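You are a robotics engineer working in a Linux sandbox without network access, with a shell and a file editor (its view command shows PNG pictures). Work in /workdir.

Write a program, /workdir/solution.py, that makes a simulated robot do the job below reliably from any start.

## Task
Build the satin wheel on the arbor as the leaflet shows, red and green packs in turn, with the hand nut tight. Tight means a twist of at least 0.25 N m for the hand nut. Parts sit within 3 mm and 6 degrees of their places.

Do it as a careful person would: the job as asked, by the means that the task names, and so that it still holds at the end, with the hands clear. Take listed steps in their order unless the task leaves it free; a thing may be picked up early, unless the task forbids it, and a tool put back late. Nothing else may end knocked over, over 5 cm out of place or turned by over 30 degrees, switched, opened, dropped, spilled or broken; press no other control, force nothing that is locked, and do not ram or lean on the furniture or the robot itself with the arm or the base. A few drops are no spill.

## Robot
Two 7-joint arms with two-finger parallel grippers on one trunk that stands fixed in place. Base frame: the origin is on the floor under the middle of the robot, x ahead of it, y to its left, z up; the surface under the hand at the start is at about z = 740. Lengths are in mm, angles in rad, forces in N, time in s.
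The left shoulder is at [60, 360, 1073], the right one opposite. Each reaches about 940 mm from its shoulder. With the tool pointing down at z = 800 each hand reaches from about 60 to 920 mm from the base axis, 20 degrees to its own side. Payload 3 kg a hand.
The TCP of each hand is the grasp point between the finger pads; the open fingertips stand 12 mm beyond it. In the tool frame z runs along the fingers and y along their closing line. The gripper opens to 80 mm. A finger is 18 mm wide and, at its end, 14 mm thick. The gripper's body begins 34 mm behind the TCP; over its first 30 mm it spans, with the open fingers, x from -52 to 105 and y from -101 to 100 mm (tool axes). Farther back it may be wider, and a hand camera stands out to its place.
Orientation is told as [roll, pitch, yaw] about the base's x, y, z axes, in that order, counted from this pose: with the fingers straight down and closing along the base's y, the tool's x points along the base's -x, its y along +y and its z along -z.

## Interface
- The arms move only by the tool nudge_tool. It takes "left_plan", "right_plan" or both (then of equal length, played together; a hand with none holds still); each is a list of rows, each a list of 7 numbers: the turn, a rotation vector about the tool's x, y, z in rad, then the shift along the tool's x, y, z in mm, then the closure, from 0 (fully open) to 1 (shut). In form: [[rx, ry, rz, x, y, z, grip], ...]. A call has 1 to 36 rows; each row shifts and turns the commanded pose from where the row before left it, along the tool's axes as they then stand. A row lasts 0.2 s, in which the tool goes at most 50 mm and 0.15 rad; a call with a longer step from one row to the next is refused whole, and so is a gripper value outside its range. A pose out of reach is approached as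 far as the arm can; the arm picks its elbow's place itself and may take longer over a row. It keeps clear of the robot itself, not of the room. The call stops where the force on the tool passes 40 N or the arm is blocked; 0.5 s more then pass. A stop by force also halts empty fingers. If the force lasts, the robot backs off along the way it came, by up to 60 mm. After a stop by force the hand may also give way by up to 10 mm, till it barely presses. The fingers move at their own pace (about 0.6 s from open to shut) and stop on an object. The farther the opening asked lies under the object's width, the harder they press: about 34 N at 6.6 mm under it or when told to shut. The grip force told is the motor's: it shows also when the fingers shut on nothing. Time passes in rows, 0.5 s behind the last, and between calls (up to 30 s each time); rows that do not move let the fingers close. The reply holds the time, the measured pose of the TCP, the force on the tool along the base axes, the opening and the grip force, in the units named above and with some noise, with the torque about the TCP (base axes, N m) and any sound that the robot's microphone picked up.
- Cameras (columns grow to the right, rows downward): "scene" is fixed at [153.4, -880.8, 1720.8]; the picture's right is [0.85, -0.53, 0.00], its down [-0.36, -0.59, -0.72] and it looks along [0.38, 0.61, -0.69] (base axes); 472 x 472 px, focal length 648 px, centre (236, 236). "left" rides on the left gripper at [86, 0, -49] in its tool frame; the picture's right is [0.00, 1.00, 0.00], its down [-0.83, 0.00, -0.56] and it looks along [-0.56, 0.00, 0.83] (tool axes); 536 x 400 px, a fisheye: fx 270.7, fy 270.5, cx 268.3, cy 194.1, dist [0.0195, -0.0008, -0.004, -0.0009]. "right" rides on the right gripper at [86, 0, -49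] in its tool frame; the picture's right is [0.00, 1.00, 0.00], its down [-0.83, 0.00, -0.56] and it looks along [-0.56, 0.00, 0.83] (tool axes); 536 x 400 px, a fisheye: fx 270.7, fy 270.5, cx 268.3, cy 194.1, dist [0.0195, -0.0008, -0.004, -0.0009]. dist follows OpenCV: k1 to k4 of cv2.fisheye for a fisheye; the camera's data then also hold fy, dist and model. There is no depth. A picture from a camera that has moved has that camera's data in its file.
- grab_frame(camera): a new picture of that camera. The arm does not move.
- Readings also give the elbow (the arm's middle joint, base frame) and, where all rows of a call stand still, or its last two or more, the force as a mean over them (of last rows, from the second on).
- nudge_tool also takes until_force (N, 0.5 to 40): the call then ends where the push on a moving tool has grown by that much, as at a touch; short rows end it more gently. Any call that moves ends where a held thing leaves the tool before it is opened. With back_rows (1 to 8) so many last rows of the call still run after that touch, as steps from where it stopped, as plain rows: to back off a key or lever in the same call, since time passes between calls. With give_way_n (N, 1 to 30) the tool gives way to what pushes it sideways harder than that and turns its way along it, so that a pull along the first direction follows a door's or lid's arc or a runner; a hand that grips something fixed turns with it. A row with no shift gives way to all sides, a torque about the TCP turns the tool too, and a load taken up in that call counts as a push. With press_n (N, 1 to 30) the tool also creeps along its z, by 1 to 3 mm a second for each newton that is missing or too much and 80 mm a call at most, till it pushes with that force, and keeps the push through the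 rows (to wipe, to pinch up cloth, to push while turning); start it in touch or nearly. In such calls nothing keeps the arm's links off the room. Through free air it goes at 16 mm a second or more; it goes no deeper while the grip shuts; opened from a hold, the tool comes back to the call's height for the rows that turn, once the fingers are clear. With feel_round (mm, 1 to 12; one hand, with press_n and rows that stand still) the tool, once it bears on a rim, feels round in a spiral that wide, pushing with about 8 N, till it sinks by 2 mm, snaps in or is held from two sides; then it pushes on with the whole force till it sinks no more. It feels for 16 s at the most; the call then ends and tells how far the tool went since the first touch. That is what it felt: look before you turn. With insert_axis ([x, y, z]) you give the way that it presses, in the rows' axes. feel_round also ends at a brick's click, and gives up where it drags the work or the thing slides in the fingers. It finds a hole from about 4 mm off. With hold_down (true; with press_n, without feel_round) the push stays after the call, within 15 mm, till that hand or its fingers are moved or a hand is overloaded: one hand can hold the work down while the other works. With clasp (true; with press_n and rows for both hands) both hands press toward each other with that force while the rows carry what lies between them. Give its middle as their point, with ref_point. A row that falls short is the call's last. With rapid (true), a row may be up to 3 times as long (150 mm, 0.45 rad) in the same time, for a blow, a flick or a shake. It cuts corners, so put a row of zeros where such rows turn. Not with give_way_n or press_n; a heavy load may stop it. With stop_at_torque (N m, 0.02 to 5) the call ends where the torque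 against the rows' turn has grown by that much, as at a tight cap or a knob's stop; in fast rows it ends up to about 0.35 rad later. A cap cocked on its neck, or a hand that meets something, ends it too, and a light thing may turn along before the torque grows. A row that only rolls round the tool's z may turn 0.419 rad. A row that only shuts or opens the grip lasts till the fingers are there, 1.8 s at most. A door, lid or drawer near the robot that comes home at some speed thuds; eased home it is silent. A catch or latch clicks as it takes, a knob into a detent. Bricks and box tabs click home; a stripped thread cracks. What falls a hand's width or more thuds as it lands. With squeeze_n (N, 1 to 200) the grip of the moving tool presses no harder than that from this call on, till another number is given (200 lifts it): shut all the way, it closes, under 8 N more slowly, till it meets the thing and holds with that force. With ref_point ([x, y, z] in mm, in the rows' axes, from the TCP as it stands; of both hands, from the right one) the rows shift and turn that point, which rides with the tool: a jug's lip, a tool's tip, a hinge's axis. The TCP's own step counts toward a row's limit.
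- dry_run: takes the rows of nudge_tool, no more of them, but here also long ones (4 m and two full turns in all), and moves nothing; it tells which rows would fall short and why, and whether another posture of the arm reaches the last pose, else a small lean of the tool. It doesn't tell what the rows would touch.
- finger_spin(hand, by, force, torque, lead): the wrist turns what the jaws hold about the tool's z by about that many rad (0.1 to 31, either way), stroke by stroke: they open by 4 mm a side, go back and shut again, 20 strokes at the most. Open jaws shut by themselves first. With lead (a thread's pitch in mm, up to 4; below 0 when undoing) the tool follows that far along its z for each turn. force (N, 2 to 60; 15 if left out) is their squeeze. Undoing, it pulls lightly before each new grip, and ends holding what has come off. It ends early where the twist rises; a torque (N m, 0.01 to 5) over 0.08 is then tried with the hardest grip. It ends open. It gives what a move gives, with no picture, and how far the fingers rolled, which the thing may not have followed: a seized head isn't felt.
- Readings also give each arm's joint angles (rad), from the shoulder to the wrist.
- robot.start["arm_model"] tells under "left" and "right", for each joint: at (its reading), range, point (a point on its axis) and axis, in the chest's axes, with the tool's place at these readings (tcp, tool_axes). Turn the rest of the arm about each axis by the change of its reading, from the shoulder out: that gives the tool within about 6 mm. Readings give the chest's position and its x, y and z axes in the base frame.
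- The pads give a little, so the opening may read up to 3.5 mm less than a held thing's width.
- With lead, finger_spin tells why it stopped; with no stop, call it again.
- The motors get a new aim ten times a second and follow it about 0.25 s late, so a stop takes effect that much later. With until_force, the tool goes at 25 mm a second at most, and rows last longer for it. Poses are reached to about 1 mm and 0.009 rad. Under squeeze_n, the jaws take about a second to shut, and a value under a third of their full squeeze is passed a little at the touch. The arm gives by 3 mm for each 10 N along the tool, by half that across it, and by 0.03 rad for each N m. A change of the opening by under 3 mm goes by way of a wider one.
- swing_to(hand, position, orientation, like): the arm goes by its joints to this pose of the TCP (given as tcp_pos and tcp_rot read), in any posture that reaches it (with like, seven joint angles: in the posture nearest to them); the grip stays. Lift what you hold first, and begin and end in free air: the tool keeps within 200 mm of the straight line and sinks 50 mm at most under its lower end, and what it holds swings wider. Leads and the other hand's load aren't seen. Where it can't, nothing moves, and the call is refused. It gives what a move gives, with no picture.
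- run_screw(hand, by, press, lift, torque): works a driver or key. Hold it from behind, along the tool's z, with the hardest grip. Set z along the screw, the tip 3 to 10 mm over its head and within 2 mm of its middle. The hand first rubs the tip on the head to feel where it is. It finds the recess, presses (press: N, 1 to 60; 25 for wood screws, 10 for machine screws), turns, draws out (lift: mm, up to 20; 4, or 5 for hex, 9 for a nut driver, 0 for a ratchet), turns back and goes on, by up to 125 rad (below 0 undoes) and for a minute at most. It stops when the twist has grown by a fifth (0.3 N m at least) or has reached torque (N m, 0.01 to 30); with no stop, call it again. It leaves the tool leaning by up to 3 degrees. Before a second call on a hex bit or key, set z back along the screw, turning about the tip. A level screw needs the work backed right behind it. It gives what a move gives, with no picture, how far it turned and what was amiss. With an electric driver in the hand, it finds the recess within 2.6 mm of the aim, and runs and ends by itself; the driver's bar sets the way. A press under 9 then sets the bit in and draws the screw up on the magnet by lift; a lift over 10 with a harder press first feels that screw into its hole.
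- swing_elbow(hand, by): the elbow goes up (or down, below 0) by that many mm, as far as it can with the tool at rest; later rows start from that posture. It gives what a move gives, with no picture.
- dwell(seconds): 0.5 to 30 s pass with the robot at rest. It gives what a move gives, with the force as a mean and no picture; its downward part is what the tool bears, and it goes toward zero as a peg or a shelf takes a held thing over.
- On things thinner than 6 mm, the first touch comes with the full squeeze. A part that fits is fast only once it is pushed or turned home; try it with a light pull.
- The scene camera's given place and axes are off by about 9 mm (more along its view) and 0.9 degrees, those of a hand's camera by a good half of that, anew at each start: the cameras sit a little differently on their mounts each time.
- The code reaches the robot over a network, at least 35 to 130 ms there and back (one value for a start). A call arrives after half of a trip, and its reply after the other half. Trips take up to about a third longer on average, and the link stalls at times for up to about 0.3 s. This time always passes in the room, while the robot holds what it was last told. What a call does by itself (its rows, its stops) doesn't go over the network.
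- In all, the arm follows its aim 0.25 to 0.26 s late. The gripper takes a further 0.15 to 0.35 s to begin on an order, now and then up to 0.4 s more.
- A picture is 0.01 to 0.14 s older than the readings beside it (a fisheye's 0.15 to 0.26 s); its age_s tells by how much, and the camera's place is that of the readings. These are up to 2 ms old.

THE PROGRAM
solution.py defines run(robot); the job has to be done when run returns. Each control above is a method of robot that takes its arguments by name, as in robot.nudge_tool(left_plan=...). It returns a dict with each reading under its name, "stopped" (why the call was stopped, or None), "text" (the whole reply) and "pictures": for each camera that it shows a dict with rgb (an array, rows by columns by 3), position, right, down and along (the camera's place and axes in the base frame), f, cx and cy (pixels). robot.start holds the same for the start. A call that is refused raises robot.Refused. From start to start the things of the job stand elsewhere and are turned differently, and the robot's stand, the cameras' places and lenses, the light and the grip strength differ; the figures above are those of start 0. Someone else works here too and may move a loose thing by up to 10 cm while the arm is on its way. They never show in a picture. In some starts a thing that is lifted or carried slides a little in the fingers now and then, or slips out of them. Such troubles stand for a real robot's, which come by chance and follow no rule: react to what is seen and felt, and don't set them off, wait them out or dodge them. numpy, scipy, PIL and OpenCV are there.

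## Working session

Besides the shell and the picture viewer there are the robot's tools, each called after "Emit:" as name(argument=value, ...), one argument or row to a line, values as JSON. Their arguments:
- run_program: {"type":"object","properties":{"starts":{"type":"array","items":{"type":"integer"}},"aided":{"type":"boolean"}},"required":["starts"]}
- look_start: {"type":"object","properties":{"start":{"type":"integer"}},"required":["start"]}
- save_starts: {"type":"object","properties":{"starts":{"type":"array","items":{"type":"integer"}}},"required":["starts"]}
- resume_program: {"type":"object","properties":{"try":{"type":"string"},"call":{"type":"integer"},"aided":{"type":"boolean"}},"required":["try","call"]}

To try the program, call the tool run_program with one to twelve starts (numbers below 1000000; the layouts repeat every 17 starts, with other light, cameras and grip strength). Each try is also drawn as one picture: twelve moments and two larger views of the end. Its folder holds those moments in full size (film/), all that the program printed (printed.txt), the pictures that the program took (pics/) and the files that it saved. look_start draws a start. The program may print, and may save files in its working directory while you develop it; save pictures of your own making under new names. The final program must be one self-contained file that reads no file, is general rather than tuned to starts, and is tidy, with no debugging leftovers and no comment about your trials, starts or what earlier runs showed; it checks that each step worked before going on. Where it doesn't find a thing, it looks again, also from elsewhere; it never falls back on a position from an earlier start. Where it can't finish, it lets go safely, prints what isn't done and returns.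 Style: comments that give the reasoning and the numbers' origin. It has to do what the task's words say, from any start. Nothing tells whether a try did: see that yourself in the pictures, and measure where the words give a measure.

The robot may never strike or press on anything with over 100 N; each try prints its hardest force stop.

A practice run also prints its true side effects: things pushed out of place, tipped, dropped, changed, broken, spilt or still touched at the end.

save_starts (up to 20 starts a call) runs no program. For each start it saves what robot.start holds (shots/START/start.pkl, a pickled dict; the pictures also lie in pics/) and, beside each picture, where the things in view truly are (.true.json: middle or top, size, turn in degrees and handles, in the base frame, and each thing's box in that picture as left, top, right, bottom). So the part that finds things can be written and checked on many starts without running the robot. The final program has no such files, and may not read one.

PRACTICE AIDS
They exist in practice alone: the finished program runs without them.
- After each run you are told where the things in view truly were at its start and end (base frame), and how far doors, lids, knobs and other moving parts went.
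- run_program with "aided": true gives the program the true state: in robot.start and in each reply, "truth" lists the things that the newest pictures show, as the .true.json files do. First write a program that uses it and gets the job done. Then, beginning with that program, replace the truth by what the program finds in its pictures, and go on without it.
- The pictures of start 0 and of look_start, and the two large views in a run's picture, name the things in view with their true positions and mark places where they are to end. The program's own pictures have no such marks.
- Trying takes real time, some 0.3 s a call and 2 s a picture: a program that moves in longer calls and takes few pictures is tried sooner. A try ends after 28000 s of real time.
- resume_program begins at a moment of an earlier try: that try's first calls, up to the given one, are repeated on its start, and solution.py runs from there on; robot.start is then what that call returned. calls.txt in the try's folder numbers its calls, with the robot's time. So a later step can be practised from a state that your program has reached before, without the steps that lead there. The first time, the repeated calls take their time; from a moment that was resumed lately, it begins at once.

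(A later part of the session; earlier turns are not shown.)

```bash
cd /workdir; ls dev dev/src runs; wc -l dev/src/*; cat dev/build.sh; cat dev/src/10_base.py dev/src/20_view.py dev/src/30_fit.py
```

```text
dev:
ba.py
build.sh
cal0.pkl
cam.py
harness.py
layouts.py
lib.py
logs.py
mot.py
ortho.py
overview.py
src
src_old
t1.py
t10.py
t11.py
t12.py
t13.py
t14.py
t15.py
t16.py
t17.py
t18.py
t2.py
t3.py
t4.py
t5.py
t6.py
t7.py
t8.py
t9.py
tail_collect.py
tail_survey.py
tail_test.py

dev/src:
10_base.py
20_view.py
30_fit.py
35_parts.py
40_find.py
50_arm.py
60_plan.py
80_job.py

runs:
002_start1
003_start0
004_start0
005_start0
006_start0
006_start1
006_start12
006_start15
006_start2
006_start4
006_start5
006_start8
007_start0
007_start3
008_start0
009_start1
009_start12
009_start13
009_start15
010_start10
010_start5
  176 dev/src/10_base.py
  119 dev/src/20_view.py
   98 dev/src/30_fit.py
  196 dev/src/35_parts.py
  247 dev/src/40_find.py
  205 dev/src/50_arm.py
  179 dev/src/60_plan.py
  389 dev/src/80_job.py
 1609 total
#!/bin/bash
# usage: build.sh tail.py ...
cd /workdir; cat dev/src/*.py "$@" > solution.py; python3 -m py_compile solution.py
import collections
import functools
import itertools
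import math

import cv2
import numpy as np
from scipy import ndimage
from scipy.optimize import least_squares
from scipy.spatial.transform import Rotation

# ----------------------------------------------------------------------------
# Poses and solids (mm and rad; a pose is a 4 x 4 matrix)
# ----------------------------------------------------------------------------

UP = np.array([0.0, 0.0, 1.0])
DEG = math.pi / 180
FINGERS_DOWN = np.diag([-1.0, 1.0, -1.0, 1.0])  # the tool at roll = pitch = yaw = 0


def shift(x=0.0, y=0.0, z=0.0):
    pose = np.eye(4)
    pose[:3, 3] = x, y, z
    return pose


def turn(x=0.0, y=0.0, z=0.0):
    """The pose of a rotation vector."""
    pose = np.eye(4)
    pose[:3, :3] = cv2.Rodrigues(np.array([x, y, z], float))[0]
    return pose


def step(six):
    return shift(*six[:3]) @ turn(*six[3:])


def between(a, b):
    """Shift and rotation vector that lead from pose a to pose b, in a's axes."""
    rel = inverse(a) @ b
    return np.r_[rel[:3, 3], Rotation.from_matrix(rel[:3, :3]).as_rotvec()]


def inverse(pose):
    out = np.eye(4)
    out[:3, :3] = pose[:3, :3].T
    out[:3, 3] = -pose[:3, :3].T @ pose[:3, 3]
    return out


def raised(pose, by):
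    return shift(z=by) @ pose


def at_height(pose, z):
    return raised(pose, z - pose[2, 3])


def apply(pose, points):
    return np.asarray(points, float) @ pose[:3, :3].T + pose[:3, 3]


def unit(v):
    return v / (np.linalg.norm(v, axis=-1, keepdims=True) + 1e-12)


def wrap(angle, period=2 * math.pi):
    return (angle + period / 2) % period - period / 2


def heading(pose):
    return math.atan2(pose[1, 0], pose[0, 0])


def lean(pose):
    """Angle between the pose's z axis and the vertical, whichever end is up."""
    return math.acos(min(1.0, abs(pose[2, 2])))


def apart(a, b):
    return float(np.linalg.norm(a[:3, 3] - b[:3, 3]))


def askew(a, b):
    """The angle by which two poses differ."""
    return math.acos(np.clip(((a[:3, :3] * b[:3, :3]).sum() - 1) / 2, -1, 1))


def circle(radius, z, count=48):
    a = np.arange(count) * 2 * math.pi / count
    return np.c_[radius * np.cos(a), radius * np.sin(a), np.full(count, float(z))]


def lattice(xs, ys, z):
    return np.stack(np.meshgrid(xs, ys, [z], indexing="ij"), axis=-1)[:, :, 0]


class Solid:
    """A box, or a cylinder about its z axis."""

    def __init__(self, pose, half, rounded=False):
        self.pose, self.half, self.rounded = pose, np.array(half, float), rounded
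        self.middle, self.extent = pose[:3, 3], np.abs(pose[:3, :3]) @ self.half

    @staticmethod
    def box(xs, ys, zs):
        span = np.sort([xs, ys, zs], axis=1)
        return Solid(shift(*span.mean(axis=1)), (span[:, 1] - span[:, 0]) / 2)

    @staticmethod
    def cylinder(radius, low, high):
        return Solid(shift(z=(low + high) / 2), (radius, radius, (high - low) / 2), True)

    def at(self, pose):
        return Solid(pose @ self.pose, self.half, self.rounded)

    def distance(self, points):
        """Signed distance of points from the surface."""
        q = np.abs((points - self.pose[:3, 3]) @ self.pose[:3, :3])
        if self.rounded:
            q = np.stack([np.hypot(q[..., 0], q[..., 1]), q[..., 2]], axis=-1) - self.half[1:]
        else:
            q = q - self.half
        return np.linalg.norm(np.maximum(q, 0), axis=-1) + np.minimum(q.max(axis=-1), 0)

    def corners(self):
        if self.rounded:
            own = np.vstack([circle(self.half[0], s * self.half[2]) for s in (-1, 1)])
        else:
            own = np.array(list(itertools.product((-1, 1), repeat=3))) * self.half
        return apply(self.pose, own)

    def skin(self, spacing):
        """Points all over the surface."""
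        grid = np.stack(np.meshgrid(*[np.linspace(-1, 1, math.ceil(2 * h / spacing) + 1)
                                      for h in self.half]), axis=-1).reshape(-1, 3)
        grid = grid[np.abs(grid).max(axis=1) > 0.999]
        if self.rounded:
            grid[:, :2] = unit(grid[:, :2]) * np.abs(grid[:, :2]).max(axis=1, keepdims=True)
        return apply(self.pose, grid * self.half)

    def hides(self, eye, points):
        """Whether the solid lies between the eye and each point."""
        back = inverse(self.pose)
        start, way = apply(back, eye), (points - eye) @ self.pose[:3, :3] + 1e-9
        ends = np.stack([(-self.half - start) / way, (self.half - start) / way])
        first, last = ends.min(axis=0).max(axis=-1), ends.max(axis=0).min(axis=-1)
        if self.rounded:
            a, b = (way[:, :2] ** 2).sum(axis=1), way[:, :2] @ start[:2]
            root = np.sqrt(np.maximum(b * b - a * (start[:2] @ start[:2] - self.half[0] ** 2), 0))
            first, last = np.maximum(first, (-b - root) / a), np.minimum(last, (-b + root) / a)
        return (first < last) & (first < 1) & (last > 0)


def hidden(eye, points, solids):
    """Whether any of the solids lies between the eye and each point."""
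    out = np.zeros(len(points), bool)
    if len(points):
        low, high = np.minimum(points.min(axis=0), eye), np.maximum(points.max(axis=0), eye)
        for solid in solids:
            if (solid.middle + solid.extent > low).all() and (solid.middle - solid.extent < high).all():
                out |= solid.hides(eye, points)
    return out


def room(points, solids, plenty=25.0):
    """The least distance between the points and the solids; more than plenty is not told."""
    low, high = points.min(axis=0) - plenty, points.max(axis=0) + plenty
    least = plenty
    for solid in solids:
        if (solid.middle + solid.extent > low).all() and (solid.middle - solid.extent < high).all():
            near = points[(np.abs(points - solid.middle) < solid.extent + plenty).all(axis=1)]
            least = solid.distance(near).min(initial=least)
    return least


# ----------------------------------------------------------------------------
# The hand
# ----------------------------------------------------------------------------

TABLE_Z = 740.0  # from the task
FULL_OPENING = 80.0
TIP = 12.0       # the fingertips stand this far beyond the TCP


def finger_solids(opening):
    """Pad, slanted middle and root of both fingers in the tool frame (read off side views)."""
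    return [Solid.box((-x, x), (side * (opening / 2 + inner), side * (opening / 2 + outer)), zs)
            for side in (-1, 1)
            for x, inner, outer, zs in ((9, 0, 14, (-7, TIP)), (10, 8, 20, (-14, -7)),
                                        (10.5, 12, 26, (-34, -14)))]


# The rest of the hand: palm, housing, the block on its back, the camera, the camera's
# rod and the wrist. The outer bounds are the task's, the steps are read off side views.
BODY = [Solid.box((-21, 21), (-101, 100), (-60, -34)), Solid.box((-32, 32), (-103, 103), (-108, -60)),
        Solid.box((-52, -20), (-20, 20), (-85, -46)), Solid.box((74, 110), (-18, 18), (-86, -47)),
        Solid.box((30, 76), (-8, 8), (-100, -68)), Solid.cylinder(48, -260, -108)]


# ----------------------------------------------------------------------------
# Pictures
# ----------------------------------------------------------------------------

def ramp(value, low, high):
    return np.clip((value - low) / (high - low), 0, 1)


def sample(image, pixels):
    """Bilinear values of an image at an array of (column, row) pairs."""
    flat = pixels.reshape(-1, 2).astype(np.float32)
    count = len(flat)
    flat = np.vstack([flat, np.zeros((256 - count % 256, 2), np.float32)]).reshape(-1, 256, 2)
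    out = cv2.remap(image, flat, None, cv2.INTER_LINEAR, borderValue=0)
    return out.reshape((-1,) + image.shape[2:])[:count].reshape(pixels.shape[:-1] + image.shape[2:])


class Camera:
    """A hand's fisheye: its lens, its place on the tool, and how it sees the table's colour."""

    def __init__(self, picture, tool):
        axes = np.array([picture["right"], picture["down"], picture["along"]], float).T
        told = shift(*picture["position"])
        told[:3, :3] = Rotation.from_matrix(axes).as_matrix()
        self.mount = inverse(tool) @ told  # off by several mm until it is calibrated
        self.focal = np.array([picture["f"], picture["fy"]])
        self.centre = np.array([picture["cx"], picture["cy"]])
        self.lens = np.r_[np.asarray(picture["dist"], float)[::-1], 1.0]
        # The table fills most of the work area, so the median there is its colour.
        view = View(picture, self, tool, FULL_OPENING)
        pixels = view.project(lattice(np.arange(400, 860, 10), np.arange(-500, 500, 10), TABLE_Z))
        self.table_colour = np.median(sample(view.rgb, pixels[view.usable(pixels)]), axis=0)


class View:
    """One picture, with the pose of the tool that carried the camera."""

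    def __init__(self, picture, camera, tool, opening):
        self.rgb = np.asarray(picture["rgb"], np.float32)
        self.camera, self.tool, self.opening = camera, tool, opening
        self.maps = {}

    @property
    def pose(self):
        return self.tool @ self.camera.mount

    @property
    def eye(self):
        return self.pose[:3, 3]

    def project(self, points, pose=None):
        pose = self.pose if pose is None else pose
        q = (points - pose[:3, 3]) @ pose[:3, :3]
        off = np.hypot(q[..., 0], q[..., 1]) + 1e-9
        angle = np.minimum(np.arctan2(off, q[..., 2]), 1.5)
        bent = angle * np.polyval(self.camera.lens, angle * angle)
        return self.camera.centre + self.camera.focal * q[..., :2] * (bent / off)[..., None]

    def usable(self, pixels):
        """Whether pixels show the room rather than the lens's rim, the palm or a finger."""
        if "free" not in self.maps:
            rows, columns = self.rgb.shape[:2]
            free = np.zeros((rows, columns), np.uint8)
            cv2.circle(free, tuple(int(c) for c in self.camera.centre), int(1.04 * self.camera.focal[0]), 1, -1)
            free[:2] = free[-2:] = free[:, :2] = free[:, -2:] = 0
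            palm = [Solid.box((-21, 21), (y, y + 25), (-60, -34)) for y in range(-100, 100, 25)]
            for solid in finger_solids(self.opening) + palm:
                outline = self.project(apply(self.tool, solid.skin(12)))
                cv2.fillConvexPoly(free, cv2.convexHull(outline.round().astype(np.int32)), 0)
            self.maps["free"] = cv2.erode(free, np.ones((5, 5), np.uint8)).astype(np.float32)
        return sample(self.maps["free"], pixels) > 0.99

    def likeness(self, colour):
        """How much each pixel looks like a material, from 0 to 1.

        Hues are log ratios against the table's colour, which takes out the lamp, the
        camera's cast and the shadows. The limits lie midway between the materials' values.
        """
        if colour not in self.maps:
            level = np.log((cv2.GaussianBlur(self.rgb, (0, 0), 0.7) + 4) / (self.camera.table_colour + 4))
            red, blue, light = level[..., 0] - level[..., 1], level[..., 2] - level[..., 1], level[..., 1]
            grey = ramp(blue - red, 0.06, 0.2) * ramp(red, -0.36, -0.26) * ramp(-blue, -0.5, -0.4)
            self.maps[colour] = {
                "red": lambda: ramp(red, 0.3, 0.7) * ramp(blue, -0.35, -0.15),
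                "green": lambda: ramp(-red, 0.3, 0.6) * ramp(-blue, -0.2, 0.0),
                "brass": lambda: ramp(-blue, 0.4, 0.8),
                "wood": lambda: ramp(-blue, 0.1, 0.25) * ramp(red, 0.05, 0.2),
                "grey": lambda: grey,
                "paper": lambda: ramp(blue - red, 0.03, 0.1),
                "black": lambda: np.maximum(grey * ramp(-light, 0.1, 0.4),
                                            ramp(-light, 0.9, 1.4) * ramp(-abs(red), -0.35, -0.2)),
            }[colour]().astype(np.float32)
        return self.maps[colour]


# ----------------------------------------------------------------------------
# Fitting known shapes to the edges in pictures
# ----------------------------------------------------------------------------

class Edge:
    """Points on a shape's edge, each with the edge's direction and the way into the material.

    With a colour, the edge is where that material ends; without, any step in the picture.
    """

    def __init__(self, points, along, inward, colour=None):
        self.points, self.along, self.inward, self.colour = points, along, inward, colour

    def only(self, keep):
        return Edge(self.points[keep], self.along[keep], self.inward[keep], self.colour)


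def along_corners(corners, spacing):
    """Evenly spread points, and their directions, on a closed polygon."""
    sides = np.roll(corners, -1, axis=0) - corners
    ends = np.cumsum(np.linalg.norm(sides, axis=1))
    at = np.arange(spacing / 2, ends[-1], spacing)
    side = np.searchsorted(ends, at)
    along = unit(sides[side])
    return corners[side] + sides[side] - along * (ends[side] - at)[:, None], along


def silhouette(corners, eye, colour, spacing):
    """The outline of the corners' convex hull, seen from the eye."""
    middle = corners.mean(axis=0)
    ahead = unit(middle - eye)
    across = unit(np.cross(ahead, [0.31, 0.95, 0.03]))
    q = (corners - eye) @ np.c_[across, np.cross(ahead, across), ahead]
    hull = cv2.convexHull((q[:, :2] / np.maximum(q[:, 2:], 1)).astype(np.float32), returnPoints=False)
    points, along = along_corners(corners[hull.ravel()], spacing)
    return Edge(points, along, unit(middle - points), colour)


def rim(corners, colour, spacing, hole=False):
    """The border of a level face, given anticlockwise; for a hole the material lies outside."""
    points, along = along_corners(corners, spacing)
    return Edge(points, along, np.cross(UP, along) * (-1 if hole else 1), colour)


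def in_picture(view, pose, edge, blockers):
    """The edge's unhidden points, their pixels and their outward normals in the picture."""
    world = apply(pose, edge.points)
    edge = edge.only(view.usable(view.project(world)) & ~hidden(view.eye, world, blockers))
    pixels, ahead, inside = (view.project(apply(pose, edge.points + 0.3 * way))
                             for way in (0, edge.along, edge.inward))
    normals = unit((ahead - pixels)[:, ::-1] * [1, -1])
    normals *= -np.sign(((inside - pixels) * normals).sum(axis=1))[:, None]
    return edge, pixels, normals


class Sighting:
    """Where one picture really shows an edge: for each point, a line in the picture."""

    def __init__(self, view, pose, edge, blockers, reach):
        edge, pixels, normals = in_picture(view, pose, edge, blockers)
        offsets = np.arange(-reach - 2, reach + 2.1, 0.5)
        scan = pixels[:, None] + offsets[:, None] * normals[:, None]
        slope = np.linalg.norm(ndimage.gaussian_filter1d(sample(view.rgb, scan), 1.3, axis=1, order=1), axis=2)
        merit = np.sqrt(slope)
        if edge.colour:
            # The material has to end here, 2 px to either side telling.
            like = sample(view.likeness(edge.colour), scan)
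            merit = merit * np.maximum(np.roll(like, 4, axis=1) - np.roll(like, -4, axis=1) - 0.25, 0)
        peak = (slope >= np.roll(slope, 1, axis=1)) & (slope > np.roll(slope, -1, axis=1)) & (slope > 0.8)
        merit *= peak * view.usable(scan) * (np.abs(offsets) <= reach) * np.exp(-0.5 * (offsets / reach) ** 2)
        rows = np.flatnonzero(merit.max(axis=1) > 0)
        best = merit[rows].argmax(axis=1)
        before, top, after = (slope[rows, best + k] for k in (-1, 0, 1))
        self.offsets = offsets[best] + 0.25 * (after - before) / (2 * top - before - after)
        self.view, self.colour, self.sought = view, edge.colour, len(pixels)
        self.points, self.normals = edge.points[rows], normals[rows]
        self.lines = (pixels[rows] * self.normals).sum(axis=1) + self.offsets

    def misses(self, pose, camera=None):
        return (self.view.project(apply(pose, self.points), camera) * self.normals).sum(axis=1) - self.lines


def solve(misses, spread, scale, start=None):
    """The numbers that bring the misses (px) to zero, each kept within about its spread.

    One Gauss-Newton step with Cauchy weights: misses well over the scale count as outliers.
    """
    start = np.zeros(len(spread)) if start is None else start
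    now, x = misses(start), start / spread
    slopes = np.stack([misses(start + 1e-3 * nudge) - now for nudge in np.diag(spread)], axis=1) * 1e3
    at_zero = now - slopes @ x
    for _ in range(8):
        # Neighbouring points share their errors, so each one counts for a fraction only.
        weights = 0.5 / (scale ** 2 + (at_zero + slopes @ x) ** 2)
        x = np.linalg.solve(slopes.T @ (slopes * weights[:, None]) + np.eye(len(x)), -slopes.T @ (weights * at_zero))
    return x * spread
```

```bash
cd /workdir; cat dev/src/35_parts.py dev/src/40_find.py
```

```text
# ----------------------------------------------------------------------------
# The things of the job. Sizes were measured in close views; z = 0 is the underside.
# ----------------------------------------------------------------------------

SHOULDER_Z, SHAFT_Z, STUD_Z = 45.0, 115.0, 135.0
ARBOR = [Solid.box((-60, 60), (-60, 60), (0, 14)), Solid.cylinder(26, 0, 20), Solid.cylinder(20, 0, SHOULDER_Z),
         Solid.cylinder(10, 0, SHAFT_Z), Solid.cylinder(6, 0, STUD_Z)]
RACK_FLOOR, RACK = 8.0, Solid.box((-92, 92), (-40, 40), (0, 17))
# The leaflet, from the middle of its foot line: a card 420 x 300 that leans back by 28 degrees.
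LEAFLET_LEAN = turn(y=28 * DEG)
LEAFLET = [Solid.box((0, 6), (-210, 210), (0, 301)).at(LEAFLET_LEAN), Solid.box((110, 195), (-210, 210), (0, 200)),
           Solid.box((20, 195), (-210, 210), (0, 35))]


def yaws(count, period=2 * math.pi):
    return [turn(z=period * k / count) for k in range(count)]


def both_ends(height):
    """The two ways to stand for a part that is alike at the top and the bottom."""
    return [np.eye(4), shift(z=height) @ turn(x=math.pi)]


class Grasp:
    """A pose of the tool in a part's frame, and the part's width between the pads."""

    def __init__(self, pose, width):
        self.pose, self.width = pose, width

    @staticmethod
    def fan(point, yaw, pitches, width):
        """Grasps that pitch about one closing line, on which the pads bear 6 mm beyond the TCP."""
        return [Grasp(shift(*point) @ yaw @ turn(y=pitch * DEG) @ shift(z=6) @ FINGERS_DOWN, width)
                for pitch in pitches]


SLIGHT, STEEP = range(-24, 25, 12), range(-60, 61, 12)  # pitches in degrees: to mount a part, and to move it


class Ring:
    """A round part with a bore.

    period is the turn after which it looks the same (0: any turn); sure is the share of its
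    edges that has to fit for it to count as seen.
    """

    period, sure = 0.0, 0.6

    def __init__(self, name, colour, radius, height, bore, grip_z):
        self.name, self.colour, self.height, self.bore, self.grip_z = name, colour, height, bore, grip_z
        self.width, self.solids = 2 * radius, [Solid.cylinder(radius, 0, height)]
        self.outline = self.solids[0].corners()  # of the part that has the colour
        self.ends = both_ends(height)

    def rests(self):
        """The ways it can lie, as poses over a spot on the table."""
        return [np.eye(4), shift(z=RACK_FLOOR)]

    def grasps(self, mounting):
        return [grasp for yaw in yaws(24)
                for grasp in Grasp.fan((0, 0, self.grip_z), yaw, SLIGHT if mounting else STEEP, self.width)]

    def edges(self, eye):
        top = self.outline[self.outline[:, 2] == self.height]
        front = rim(top, None, 2.5)
        lower = rim(circle(self.bore, 0), None, 1.5, hole=True)
        through = lower.points + (eye - lower.points) * self.height / eye[2]
        return [silhouette(self.outline, eye, self.colour, 2),
                rim(circle(self.bore, self.height), None, 1.5, hole=True),
                front.only(((eye - front.points) * front.inward).sum(axis=1) < -20),
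                lower.only(np.hypot(through[:, 0], through[:, 1]) < self.bore - 1)]


class Nut(Ring):
    """Six lobes, 48 mm over the tips and 42 over the flats, on a boss 10 mm high."""

    period = 60 * DEG

    def __init__(self):
        super().__init__("hand nut", "black", 24, 26, 6.5, 16)
        a = np.arange(72) * 5 * DEG
        lobes = (22.3 + 1.7 * np.cos(6 * a))[:, None] * np.c_[np.cos(a), np.sin(a)]
        self.width, self.outline = 42, np.vstack([np.c_[lobes, np.full(72, z)] for z in (10, self.height)])
        self.ends = [np.eye(4)]

    def rests(self):
        return [rest @ yaw for rest in super().rests() for yaw in yaws(4, self.period)]

    def grasps(self, mounting):
        """Across the flats; to be screwed on, it has to be held along the tool's axis."""
        return [grasp for yaw in yaws(6)
                for grasp in Grasp.fan((0, 0, self.grip_z), yaw, [0] if mounting else STEEP, self.width)]


class Hub(Ring):
    """Its polished side mirrors the table, so only its top has a colour of its own."""

    period, sure = 45 * DEG, 0.75
    CHAMBER = 20.8  # from the axis to the middle of a slot's wide part

    def __init__(self):
        super().__init__("hub", "grey", 29, 40, 10.4, 31)
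        self.outline = circle(29, self.height)
        slot = [(28.9, -2.3), (24.3, -2.3), (24.3, -4.5), (17.3, -4.5)]
        slot = np.c_[slot + [(x, -y) for x, y in slot[::-1]], np.full(8, self.height)]
        land = circle(29, self.height)[1:6]
        self.top = np.vstack([apply(yaw, np.vstack([slot, land])) for yaw in yaws(8)])

    def edges(self, eye):
        side = silhouette(self.solids[0].corners(), eye, None, 2.5)
        return [rim(self.top, None, 1.5), side.only(side.points[:, 2] < self.height - 1)]


class Pack:
    """Fleece sheets in a clamp with a T-shaped foot; x runs from the foot to the fleece's end."""

    period, sure, length, width, height = 2 * math.pi, 0.45, 60.0, 16.0, 39.0
    FLEECE = Solid.box((-10.3, 29.7), (-7.8, 7.8), (0, 39))
    CLAMP = Solid.box((-17, -10.3), (-5.9, 5.9), (0, 39))
    HEAD = Solid.box((-30, -24), (-4, 4), (0, 39))
    solids, ends = [FLEECE, CLAMP, HEAD], both_ends(height)

    def __init__(self, colour):
        self.name, self.colour = colour + " pack", colour
        # The sheets' edges are rounded, by about 1 mm.
        self.outline = np.vstack([Solid(self.FLEECE.pose, half).corners()
                                  for half in self.FLEECE.half - 0.9 * (1 - np.eye(3))])

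    def rests(self):
        """Upright on the table or a rack, with one end up on a rack, or on its side.

        The fleece is a square slab, so these leave open at which of its edges the foot is.
        """
        ways = [shift(z=z) @ turn(*attitude) @ inverse(self.FLEECE.pose) for z, attitude in (
            (19.5, (0, 0, 0)), (19.5 + RACK_FLOOR, (0, 0, 0)), (27, (0, 0.3, 0)), (27, (0, -0.3, 0)),
            (8, (90 * DEG, 0, 0)))]
        return [yaw @ way for way in ways for yaw in yaws(12, math.pi)]

    def grasps(self, mounting):
        """High on the fleece's sides, so that the fingers stay out of the narrow gaps near the hub.

        To be mounted, the foot has to face the camera. Held by its ends instead, a pack that
        lies on its side can be stood up by pitching the tool.
        """
        if mounting:
            return Grasp.fan((6, 0, 28), np.eye(4), SLIGHT, self.width)
        return ([grasp for yaw in yaws(2) for grasp in Grasp.fan((6, 0, 28), yaw, STEEP, self.width)]
                + [grasp for yaw in yaws(4)[1::2] for z in (8, 31)
                   for grasp in Grasp.fan((0, 0, z), yaw, range(-178, 180, 6), self.length)])

    def edges(self, eye):
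        seam = np.array([(-10.4, -5.9, 0), (-10.4, 5.9, 0), (-10.4, 5.9, 39), (-10.4, -5.9, 39)])
        points, along = along_corners(seam, 1.5)
        inward = np.where(np.abs(along[:, 1:2]) > 0.5, [1, 0, 0], unit(points * [0, 1, 0]))
        edges = [silhouette(self.outline, eye, self.colour, 2), Edge(points, along, inward, self.colour)]
        for k, solids in enumerate((self.solids[1:], self.solids)):
            for solid in solids:
                edges[k] = edges[k].only(~Solid(solid.pose, solid.half - 0.3).hides(eye, edges[k].points))
        return edges


FLANGE = Ring("flange", "black", 29, 10, 10.4, 7.5)
COLLAR = Ring("brass collar", "brass", 16, 12, 10.6, 7.5)
HUB, NUT, RED, GREEN = Hub(), Nut(), Pack("red"), Pack("green")


class Part:
    def __init__(self, kind, pose):
        self.kind, self.pose = kind, pose

    @property
    def middle(self):
        return apply(self.pose, UP * self.kind.height / 2)

    @property
    def solids(self):
        return placed(self.kind.solids, self.pose)

    @property
    def skin(self):
        return np.vstack([solid.skin(8) for solid in self.solids])

    @property
    def lowest(self):
        return self.skin[:, 2].min()

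    def right_way_up(self):
        """Tell the pose with its z axis up, if the part is alike at both ends."""
        self.pose = max((self.pose @ end for end in self.kind.ends), key=lambda pose: pose[2, 2])
        return self


def placed(solids, pose):
    return [solid.at(pose) for solid in solids]


# ----------------------------------------------------------------------------
# Finding things on the table
# ----------------------------------------------------------------------------

CELL = 3.0
PLAN_X, PLAN_Y = np.arange(300, 1020, CELL), np.arange(-700, 700, CELL)


def plan(views, colour, z):
    """A map of the level z: how much the pictures agree that the material is there."""
    spots = lattice(PLAN_X, PLAN_Y, z)
    total, weight = np.zeros(spots.shape[:2]), np.full(spots.shape[:2], 1e-6)
    for view in views:
        steep = unit(view.eye - spots)[..., 2]
        near = steep > 0.5  # flatter sights could meet the other hand
        pixels = view.project(spots[near])
        share = view.usable(pixels) * steep[near] ** 3
        total[near] += share * sample(view.likeness(colour), pixels)
        weight[near] += share
    return (total / weight).astype(np.float32)


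def peaks(chart, blur, least):
    """Places in a plan where the material is densest, the best first."""
    smooth = cv2.GaussianBlur(chart, (0, 0), blur / CELL)
    i, j = np.nonzero((smooth == ndimage.maximum_filter(smooth, 7)) & (smooth > least))
    return [np.array([PLAN_X[i[k]], PLAN_Y[j[k]], TABLE_Z]) for k in np.argsort(-smooth[i, j])]


def best_place(chart, inside, around, angles):
    """Score and pose at which a plan is fullest under one box and emptiest in a larger one round it."""
    axis = np.arange(-240, 241, CELL)
    found = []
    for angle in angles:
        spots = apply(turn(z=-angle), lattice(axis, axis, 1))
        core = inside.distance(spots) < 0
        band = (around.distance(spots) < 0) & ~core
        match = cv2.filter2D(chart, -1, core / core.sum() - band / band.sum())
        i, j = np.unravel_index(match.argmax(), match.shape)
        found.append((match[i, j], shift(PLAN_X[i], PLAN_Y[j], TABLE_Z) @ turn(z=angle)))
    return max(found, key=lambda item: item[0])


def find_arbor(views):
    score, pose = best_place(plan(views, "grey", TABLE_Z + 10), ARBOR[0], Solid.box((-80, 80), (-80, 80), (0, 2)),
                             np.arange(-45, 45, 7.5) * DEG)
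    return pose if score > 0.5 else None


def find_leaflet(views):
    """It faces the robot, and its foot line parts paper from table."""
    score, pose = best_place(plan(views, "paper", TABLE_Z), Solid.box((0, 21), (-210, 210), (0, 2)),
                             Solid.box((-21, 21), (-235, 235), (0, 2)), np.arange(-20, 21, 2) * DEG)
    return pose if score > 0.4 else None


def find_racks(views):
    chart, racks = plan(views, "wood", TABLE_Z + RACK_FLOOR), []
    while True:
        score, pose = best_place(chart, RACK, Solid.box((-104, 104), (-52, 52), (0, 2)), np.arange(0, 180, 3) * DEG)
        if score < 0.55:
            return racks
        racks.append(pose)
        chart[RACK.at(pose).distance(lattice(PLAN_X, PLAN_Y, TABLE_Z + 1)) < 10] = 0


def arbor_edges(eye):
    """The arbor's sharp edges as the eye sees them; the plate's come first.

    Only the plate's far edges are used: at the near ones its side blurs into its shadow.
    """
    plate = rim(apply(turn(z=45 * DEG), circle(59 * math.sqrt(2), 10.5, 4)), "grey", 4)
    plate = plate.only(((eye - plate.points) * plate.inward).sum(axis=1) > 0)
    shoulder = rim(circle(20.1, SHOULDER_Z - 0.4), None, 2)
    shaft = silhouette(Solid.cylinder(10, SHOULDER_Z, SHAFT_Z - 2).corners(), eye, None, 3)
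    return [plate.only(~Solid.cylinder(23, 0, STUD_Z).hides(eye, plate.points)),
            shoulder.only(~Solid.cylinder(10.2, SHOULDER_Z + 0.5, STUD_Z).hides(eye, shoulder.points)),
            shaft.only(np.abs(shaft.along[:, 2]) > 0.9), rim(circle(4.95, STUD_Z), None, 1.5)]


def calibrate(views, arbor):
    """Fit the camera's mount and the arbor's place together, from views all round the arbor.

    Returns the arbor's pose and the share of its edges that the pictures then confirm.
    """
    camera = views[0].camera
    for reach in (24, 16, 12, 8, 5, 3, 2, 2):
        # While the error is large, only the plate's edges cannot be mistaken for others.
        sightings = [Sighting(view, arbor, edge, [], reach) for view in views
                     for edge in arbor_edges(apply(inverse(arbor), view.eye))[:1 if reach > 6 else None]]

        def moved(x):
            return arbor @ shift(x[6], x[7]) @ turn(z=x[8])

        x = solve(lambda x: np.concatenate([s.misses(moved(x), s.view.pose @ step(x[:6])) for s in sightings]),
                     np.array([5, 5, 8, 0.02, 0.02, 0.02, 8, 8, 0.05]), 0.2 * reach)
        camera.mount, arbor = camera.mount @ step(x[:6]), moved(x)
    return arbor, sum((np.abs(s.misses(arbor)) < 1).sum() for s in sightings) / sum(s.sought for s in sightings)


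def refine(part, views, blockers, spread, reaches=(6, 4, 3, 2, 2), axes=None):
    """Move a part to where the pictures show its edges. Returns the share of them that fit.

    spread: how far it may be off in shift and turn, along the given axes (else the base's).
    """
    frame = shift(*part.middle)
    frame[:3, :3] = np.eye(3) if axes is None else axes[:3, :3]
    own, total = inverse(frame) @ part.pose, np.zeros(6)
    for reach in reaches:
        sightings = []
        for view in views:
            edges = part.kind.edges(apply(inverse(part.pose), view.eye))
            coloured = [edge for edge in edges if edge.colour]
            # Far from the fit, an edge of no particular colour is easily taken for another.
            sightings += [Sighting(view, part.pose, edge, blockers, reach)
                          for edge in (coloured if coloured and reach > 3 else edges)]
        total = solve(lambda x: np.concatenate([s.misses(frame @ step(x) @ own) for s in sightings]),
                      np.array(spread) + 1e-4, max(0.5, 0.25 * reach), total)
        part.pose = frame @ step(total) @ own
    judged = [s for s in sightings if s.colour] or sightings
    return sum((np.abs(s.misses(part.pose)) < 1.2).sum() for s in judged) / max(20, sum(s.sought for s in judged))


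class Patch:
    """The table round a spot as one picture shows it: above 0 where it has the colour, below where not."""

    STEP, SIZE, SLIDE = 1.5, 40, 12  # mm a cell; cells from the middle of a template, and beyond it

    def __init__(self, view, spot, colour, blockers):
        self.eye, self.spot = view.eye, spot
        axis = np.arange(-self.SIZE - self.SLIDE, self.SIZE + self.SLIDE + 1) * self.STEP
        spots = spot + lattice(axis, axis, 0)
        pixels = view.project(spots)
        # A fixture spoils a ray also from behind, by lending it its colour.
        ground = self.eye + (spots.reshape(-1, 3) - self.eye) * (self.eye[2] - TABLE_Z) / (self.eye[2] - spot[2])
        self.free = (view.usable(pixels) & ~hidden(self.eye, ground, blockers).reshape(pixels.shape[:2]))
        self.evidence = ((2 * sample(view.likeness(colour), pixels) - 1) * self.free).astype(np.float32)

    def template(self, *outlines):
        """The first outline's silhouette, without those of the others."""
        image = np.zeros((2 * self.SIZE + 1,) * 2, np.float32)
        for k, corners in enumerate(outlines):
            flat = self.eye + (corners - self.eye) * (self.spot[2] - self.eye[2]) / (corners[:, 2:] - self.eye[2])
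            cells = ((flat - self.spot)[:, 1::-1] / self.STEP + self.SIZE) * 16
            cv2.fillConvexPoly(image, cv2.convexHull(cells.round().astype(np.int32)), int(k == 0), shift=4)
        return image


def best_views(views, spot, count=4):
    """The nearest of the views that look down steeply on the spot."""
    good = [view for view in views if unit(view.eye - spot)[2] > 0.65 and view.usable(view.project(spot))]
    return sorted(good, key=lambda view: np.linalg.norm(view.eye - spot) / unit(view.eye - spot)[2])[:count]


def match(kinds, views, spot, blockers):
    """The part, of one of the kinds, whose silhouettes explain most of the colour near a spot."""
    patches = [Patch(view, spot + UP * kinds[0].outline[:, 2].mean(), kinds[0].colour, blockers) for view in views]
    best, part = 0.0, None
    for kind in kinds:
        for rest in kind.rests():
            pose = shift(*spot) @ rest
            outlines = [kind.outline] + ([circle(kind.bore, kind.height, 12)] if isinstance(kind, Ring) else [])
            outlines = [apply(pose, corners) for corners in outlines]
            response = sum(cv2.matchTemplate(p.evidence, p.template(*outlines), cv2.TM_CCORR) for p in patches)
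            if response.max() > best:
                cell = np.array(np.unravel_index(response.argmax(), response.shape))
                best, part = response.max(), Part(kind, shift(*(cell - Patch.SLIDE) * Patch.STEP) @ pose)
    return part


def turn_hub(hub, views, blockers):
    """Set the hub's turn: its slots are darker than the lands between them."""
    ring = apply(hub.pose, circle(Hub.CHAMBER, HUB.height, 96))
    wave, total = np.exp(2j * math.pi * 8 * np.arange(96) / 96), 0
    for view in views:
        pixels = view.project(ring)
        seen = view.usable(pixels) & ~hidden(view.eye, ring, blockers)
        if seen.any():
            level = np.log(sample(view.rgb, pixels[seen]).sum(axis=1) + 10)
            total += (level.mean() - level) @ wave[seen]
    hub.pose = hub.pose @ turn(z=np.angle(total) / 8)


def bare_foot(pack, views):
    """How much the top of a pack's clamp looks like metal."""
    faces = pack.pose[2, :3]
    half = np.where(np.abs(faces) == np.abs(faces).max(), 0, Pack.CLAMP.half - 1.5)
    top = Pack.CLAMP.middle + np.sign(faces) * (half == 0) * Pack.CLAMP.half
    points = apply(pack.pose, Solid(shift(*top), half).skin(3))
    return np.mean([sample(view.likeness("grey"), view.project(points)).mean() for view in views])


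def turn_pack(pack, views):
    """Put the foot at that edge of the fleece where metal shows, and the pack's z up if it stands."""
    ways = [Part(pack.kind, pack.pose @ Pack.FLEECE.pose @ turn(y=k * math.pi / 2) @ inverse(Pack.FLEECE.pose))
            for k in range(4)]
    pack.pose = max(ways, key=lambda way: bare_foot(way, views) - (way.lowest < TABLE_Z - 8)).right_way_up().pose


# Spreads for refine. Between the pads a part can only slide and pitch, along the tool's axes.
ANYHOW, ON_ITS_FLOOR = (6, 6, 5, 0.15, 0.15, 0.15), (6, 6, 0, 0, 0, 0.15)
ON_THE_ARBOR, IN_THE_FINGERS = (0.4, 0.4, 5, 0.02, 0.02, 0.1), np.array([4, 0.3, 4, 0.01, 0.15, 0.01])
FROM_CLOSE = (12, 8, 5, 3, 2, 2)  # its reaches for a picture from about 100 mm, where 1 mm is 3 px


def identify(kinds, views, spot, blockers):
    """How well the part at a spot fits, and that part; as a list, which is empty if there is none."""
    views = best_views(views, spot + 20 * UP)
    part = match(kinds, views, spot, blockers) if views else None
    if part is None:
        return []
    if part.kind is HUB:
        turn_hub(part, views, blockers)
    if isinstance(part.kind, Pack):
        refine(part, views, blockers, ANYHOW, (6, 4, 3))
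        turn_pack(part, views)
    share = refine(part, views, blockers, ANYHOW)
    if lean(part.pose) < 5 * DEG:
        # Level, it stands on the table or a rack; knowing that sharpens the rest.
        floor = min((TABLE_Z, TABLE_Z + RACK_FLOOR), key=lambda z: abs(z - part.pose[2, 3]))
        if abs(floor - part.pose[2, 3]) < 4:
            part.pose = shift(*part.middle[:2], floor) @ turn(z=heading(part.pose))
            share = refine(part, views, blockers, ON_ITS_FLOOR, (3, 2, 2))
    return [(share, part)]


def find_parts(views, fixtures, wanted):
    """The loose parts that the views show: the clearest ones, as many as are wanted of each kind."""
    found = []
    for kinds, blur, least in (((RED,), 5, 0.3), ((GREEN,), 5, 0.3), ((COLLAR,), 8, 0.25),
                               ((FLANGE, NUT), 13, 0.35), ((HUB,), 13, 0.35)):
        if not set(kinds) & set(wanted):
            continue
        for spot in peaks(plan(views, kinds[0].colour, TABLE_Z + kinds[0].outline[:, 2].mean()), blur, least):
            solids = [solid for share, part in found if share > 0.8 for solid in part.solids]
            if abs(spot[1]) < 600 and all(solid.distance(spot + 20 * UP) > 3 for solid in solids + fixtures):
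                found += identify(kinds, views, spot, fixtures)
    parts, solids, wanted = [], list(fixtures), list(wanted)
    for share, part in sorted(found, key=lambda item: -item[0]):
        # What would stand inside another thing is a picture on the leaflet, or a part seen twice.
        if part.kind in wanted and share > part.kind.sure and room(part.skin, solids) > -3:
            wanted.remove(part.kind)
            parts.append(part)
            solids += part.solids
    return parts
```

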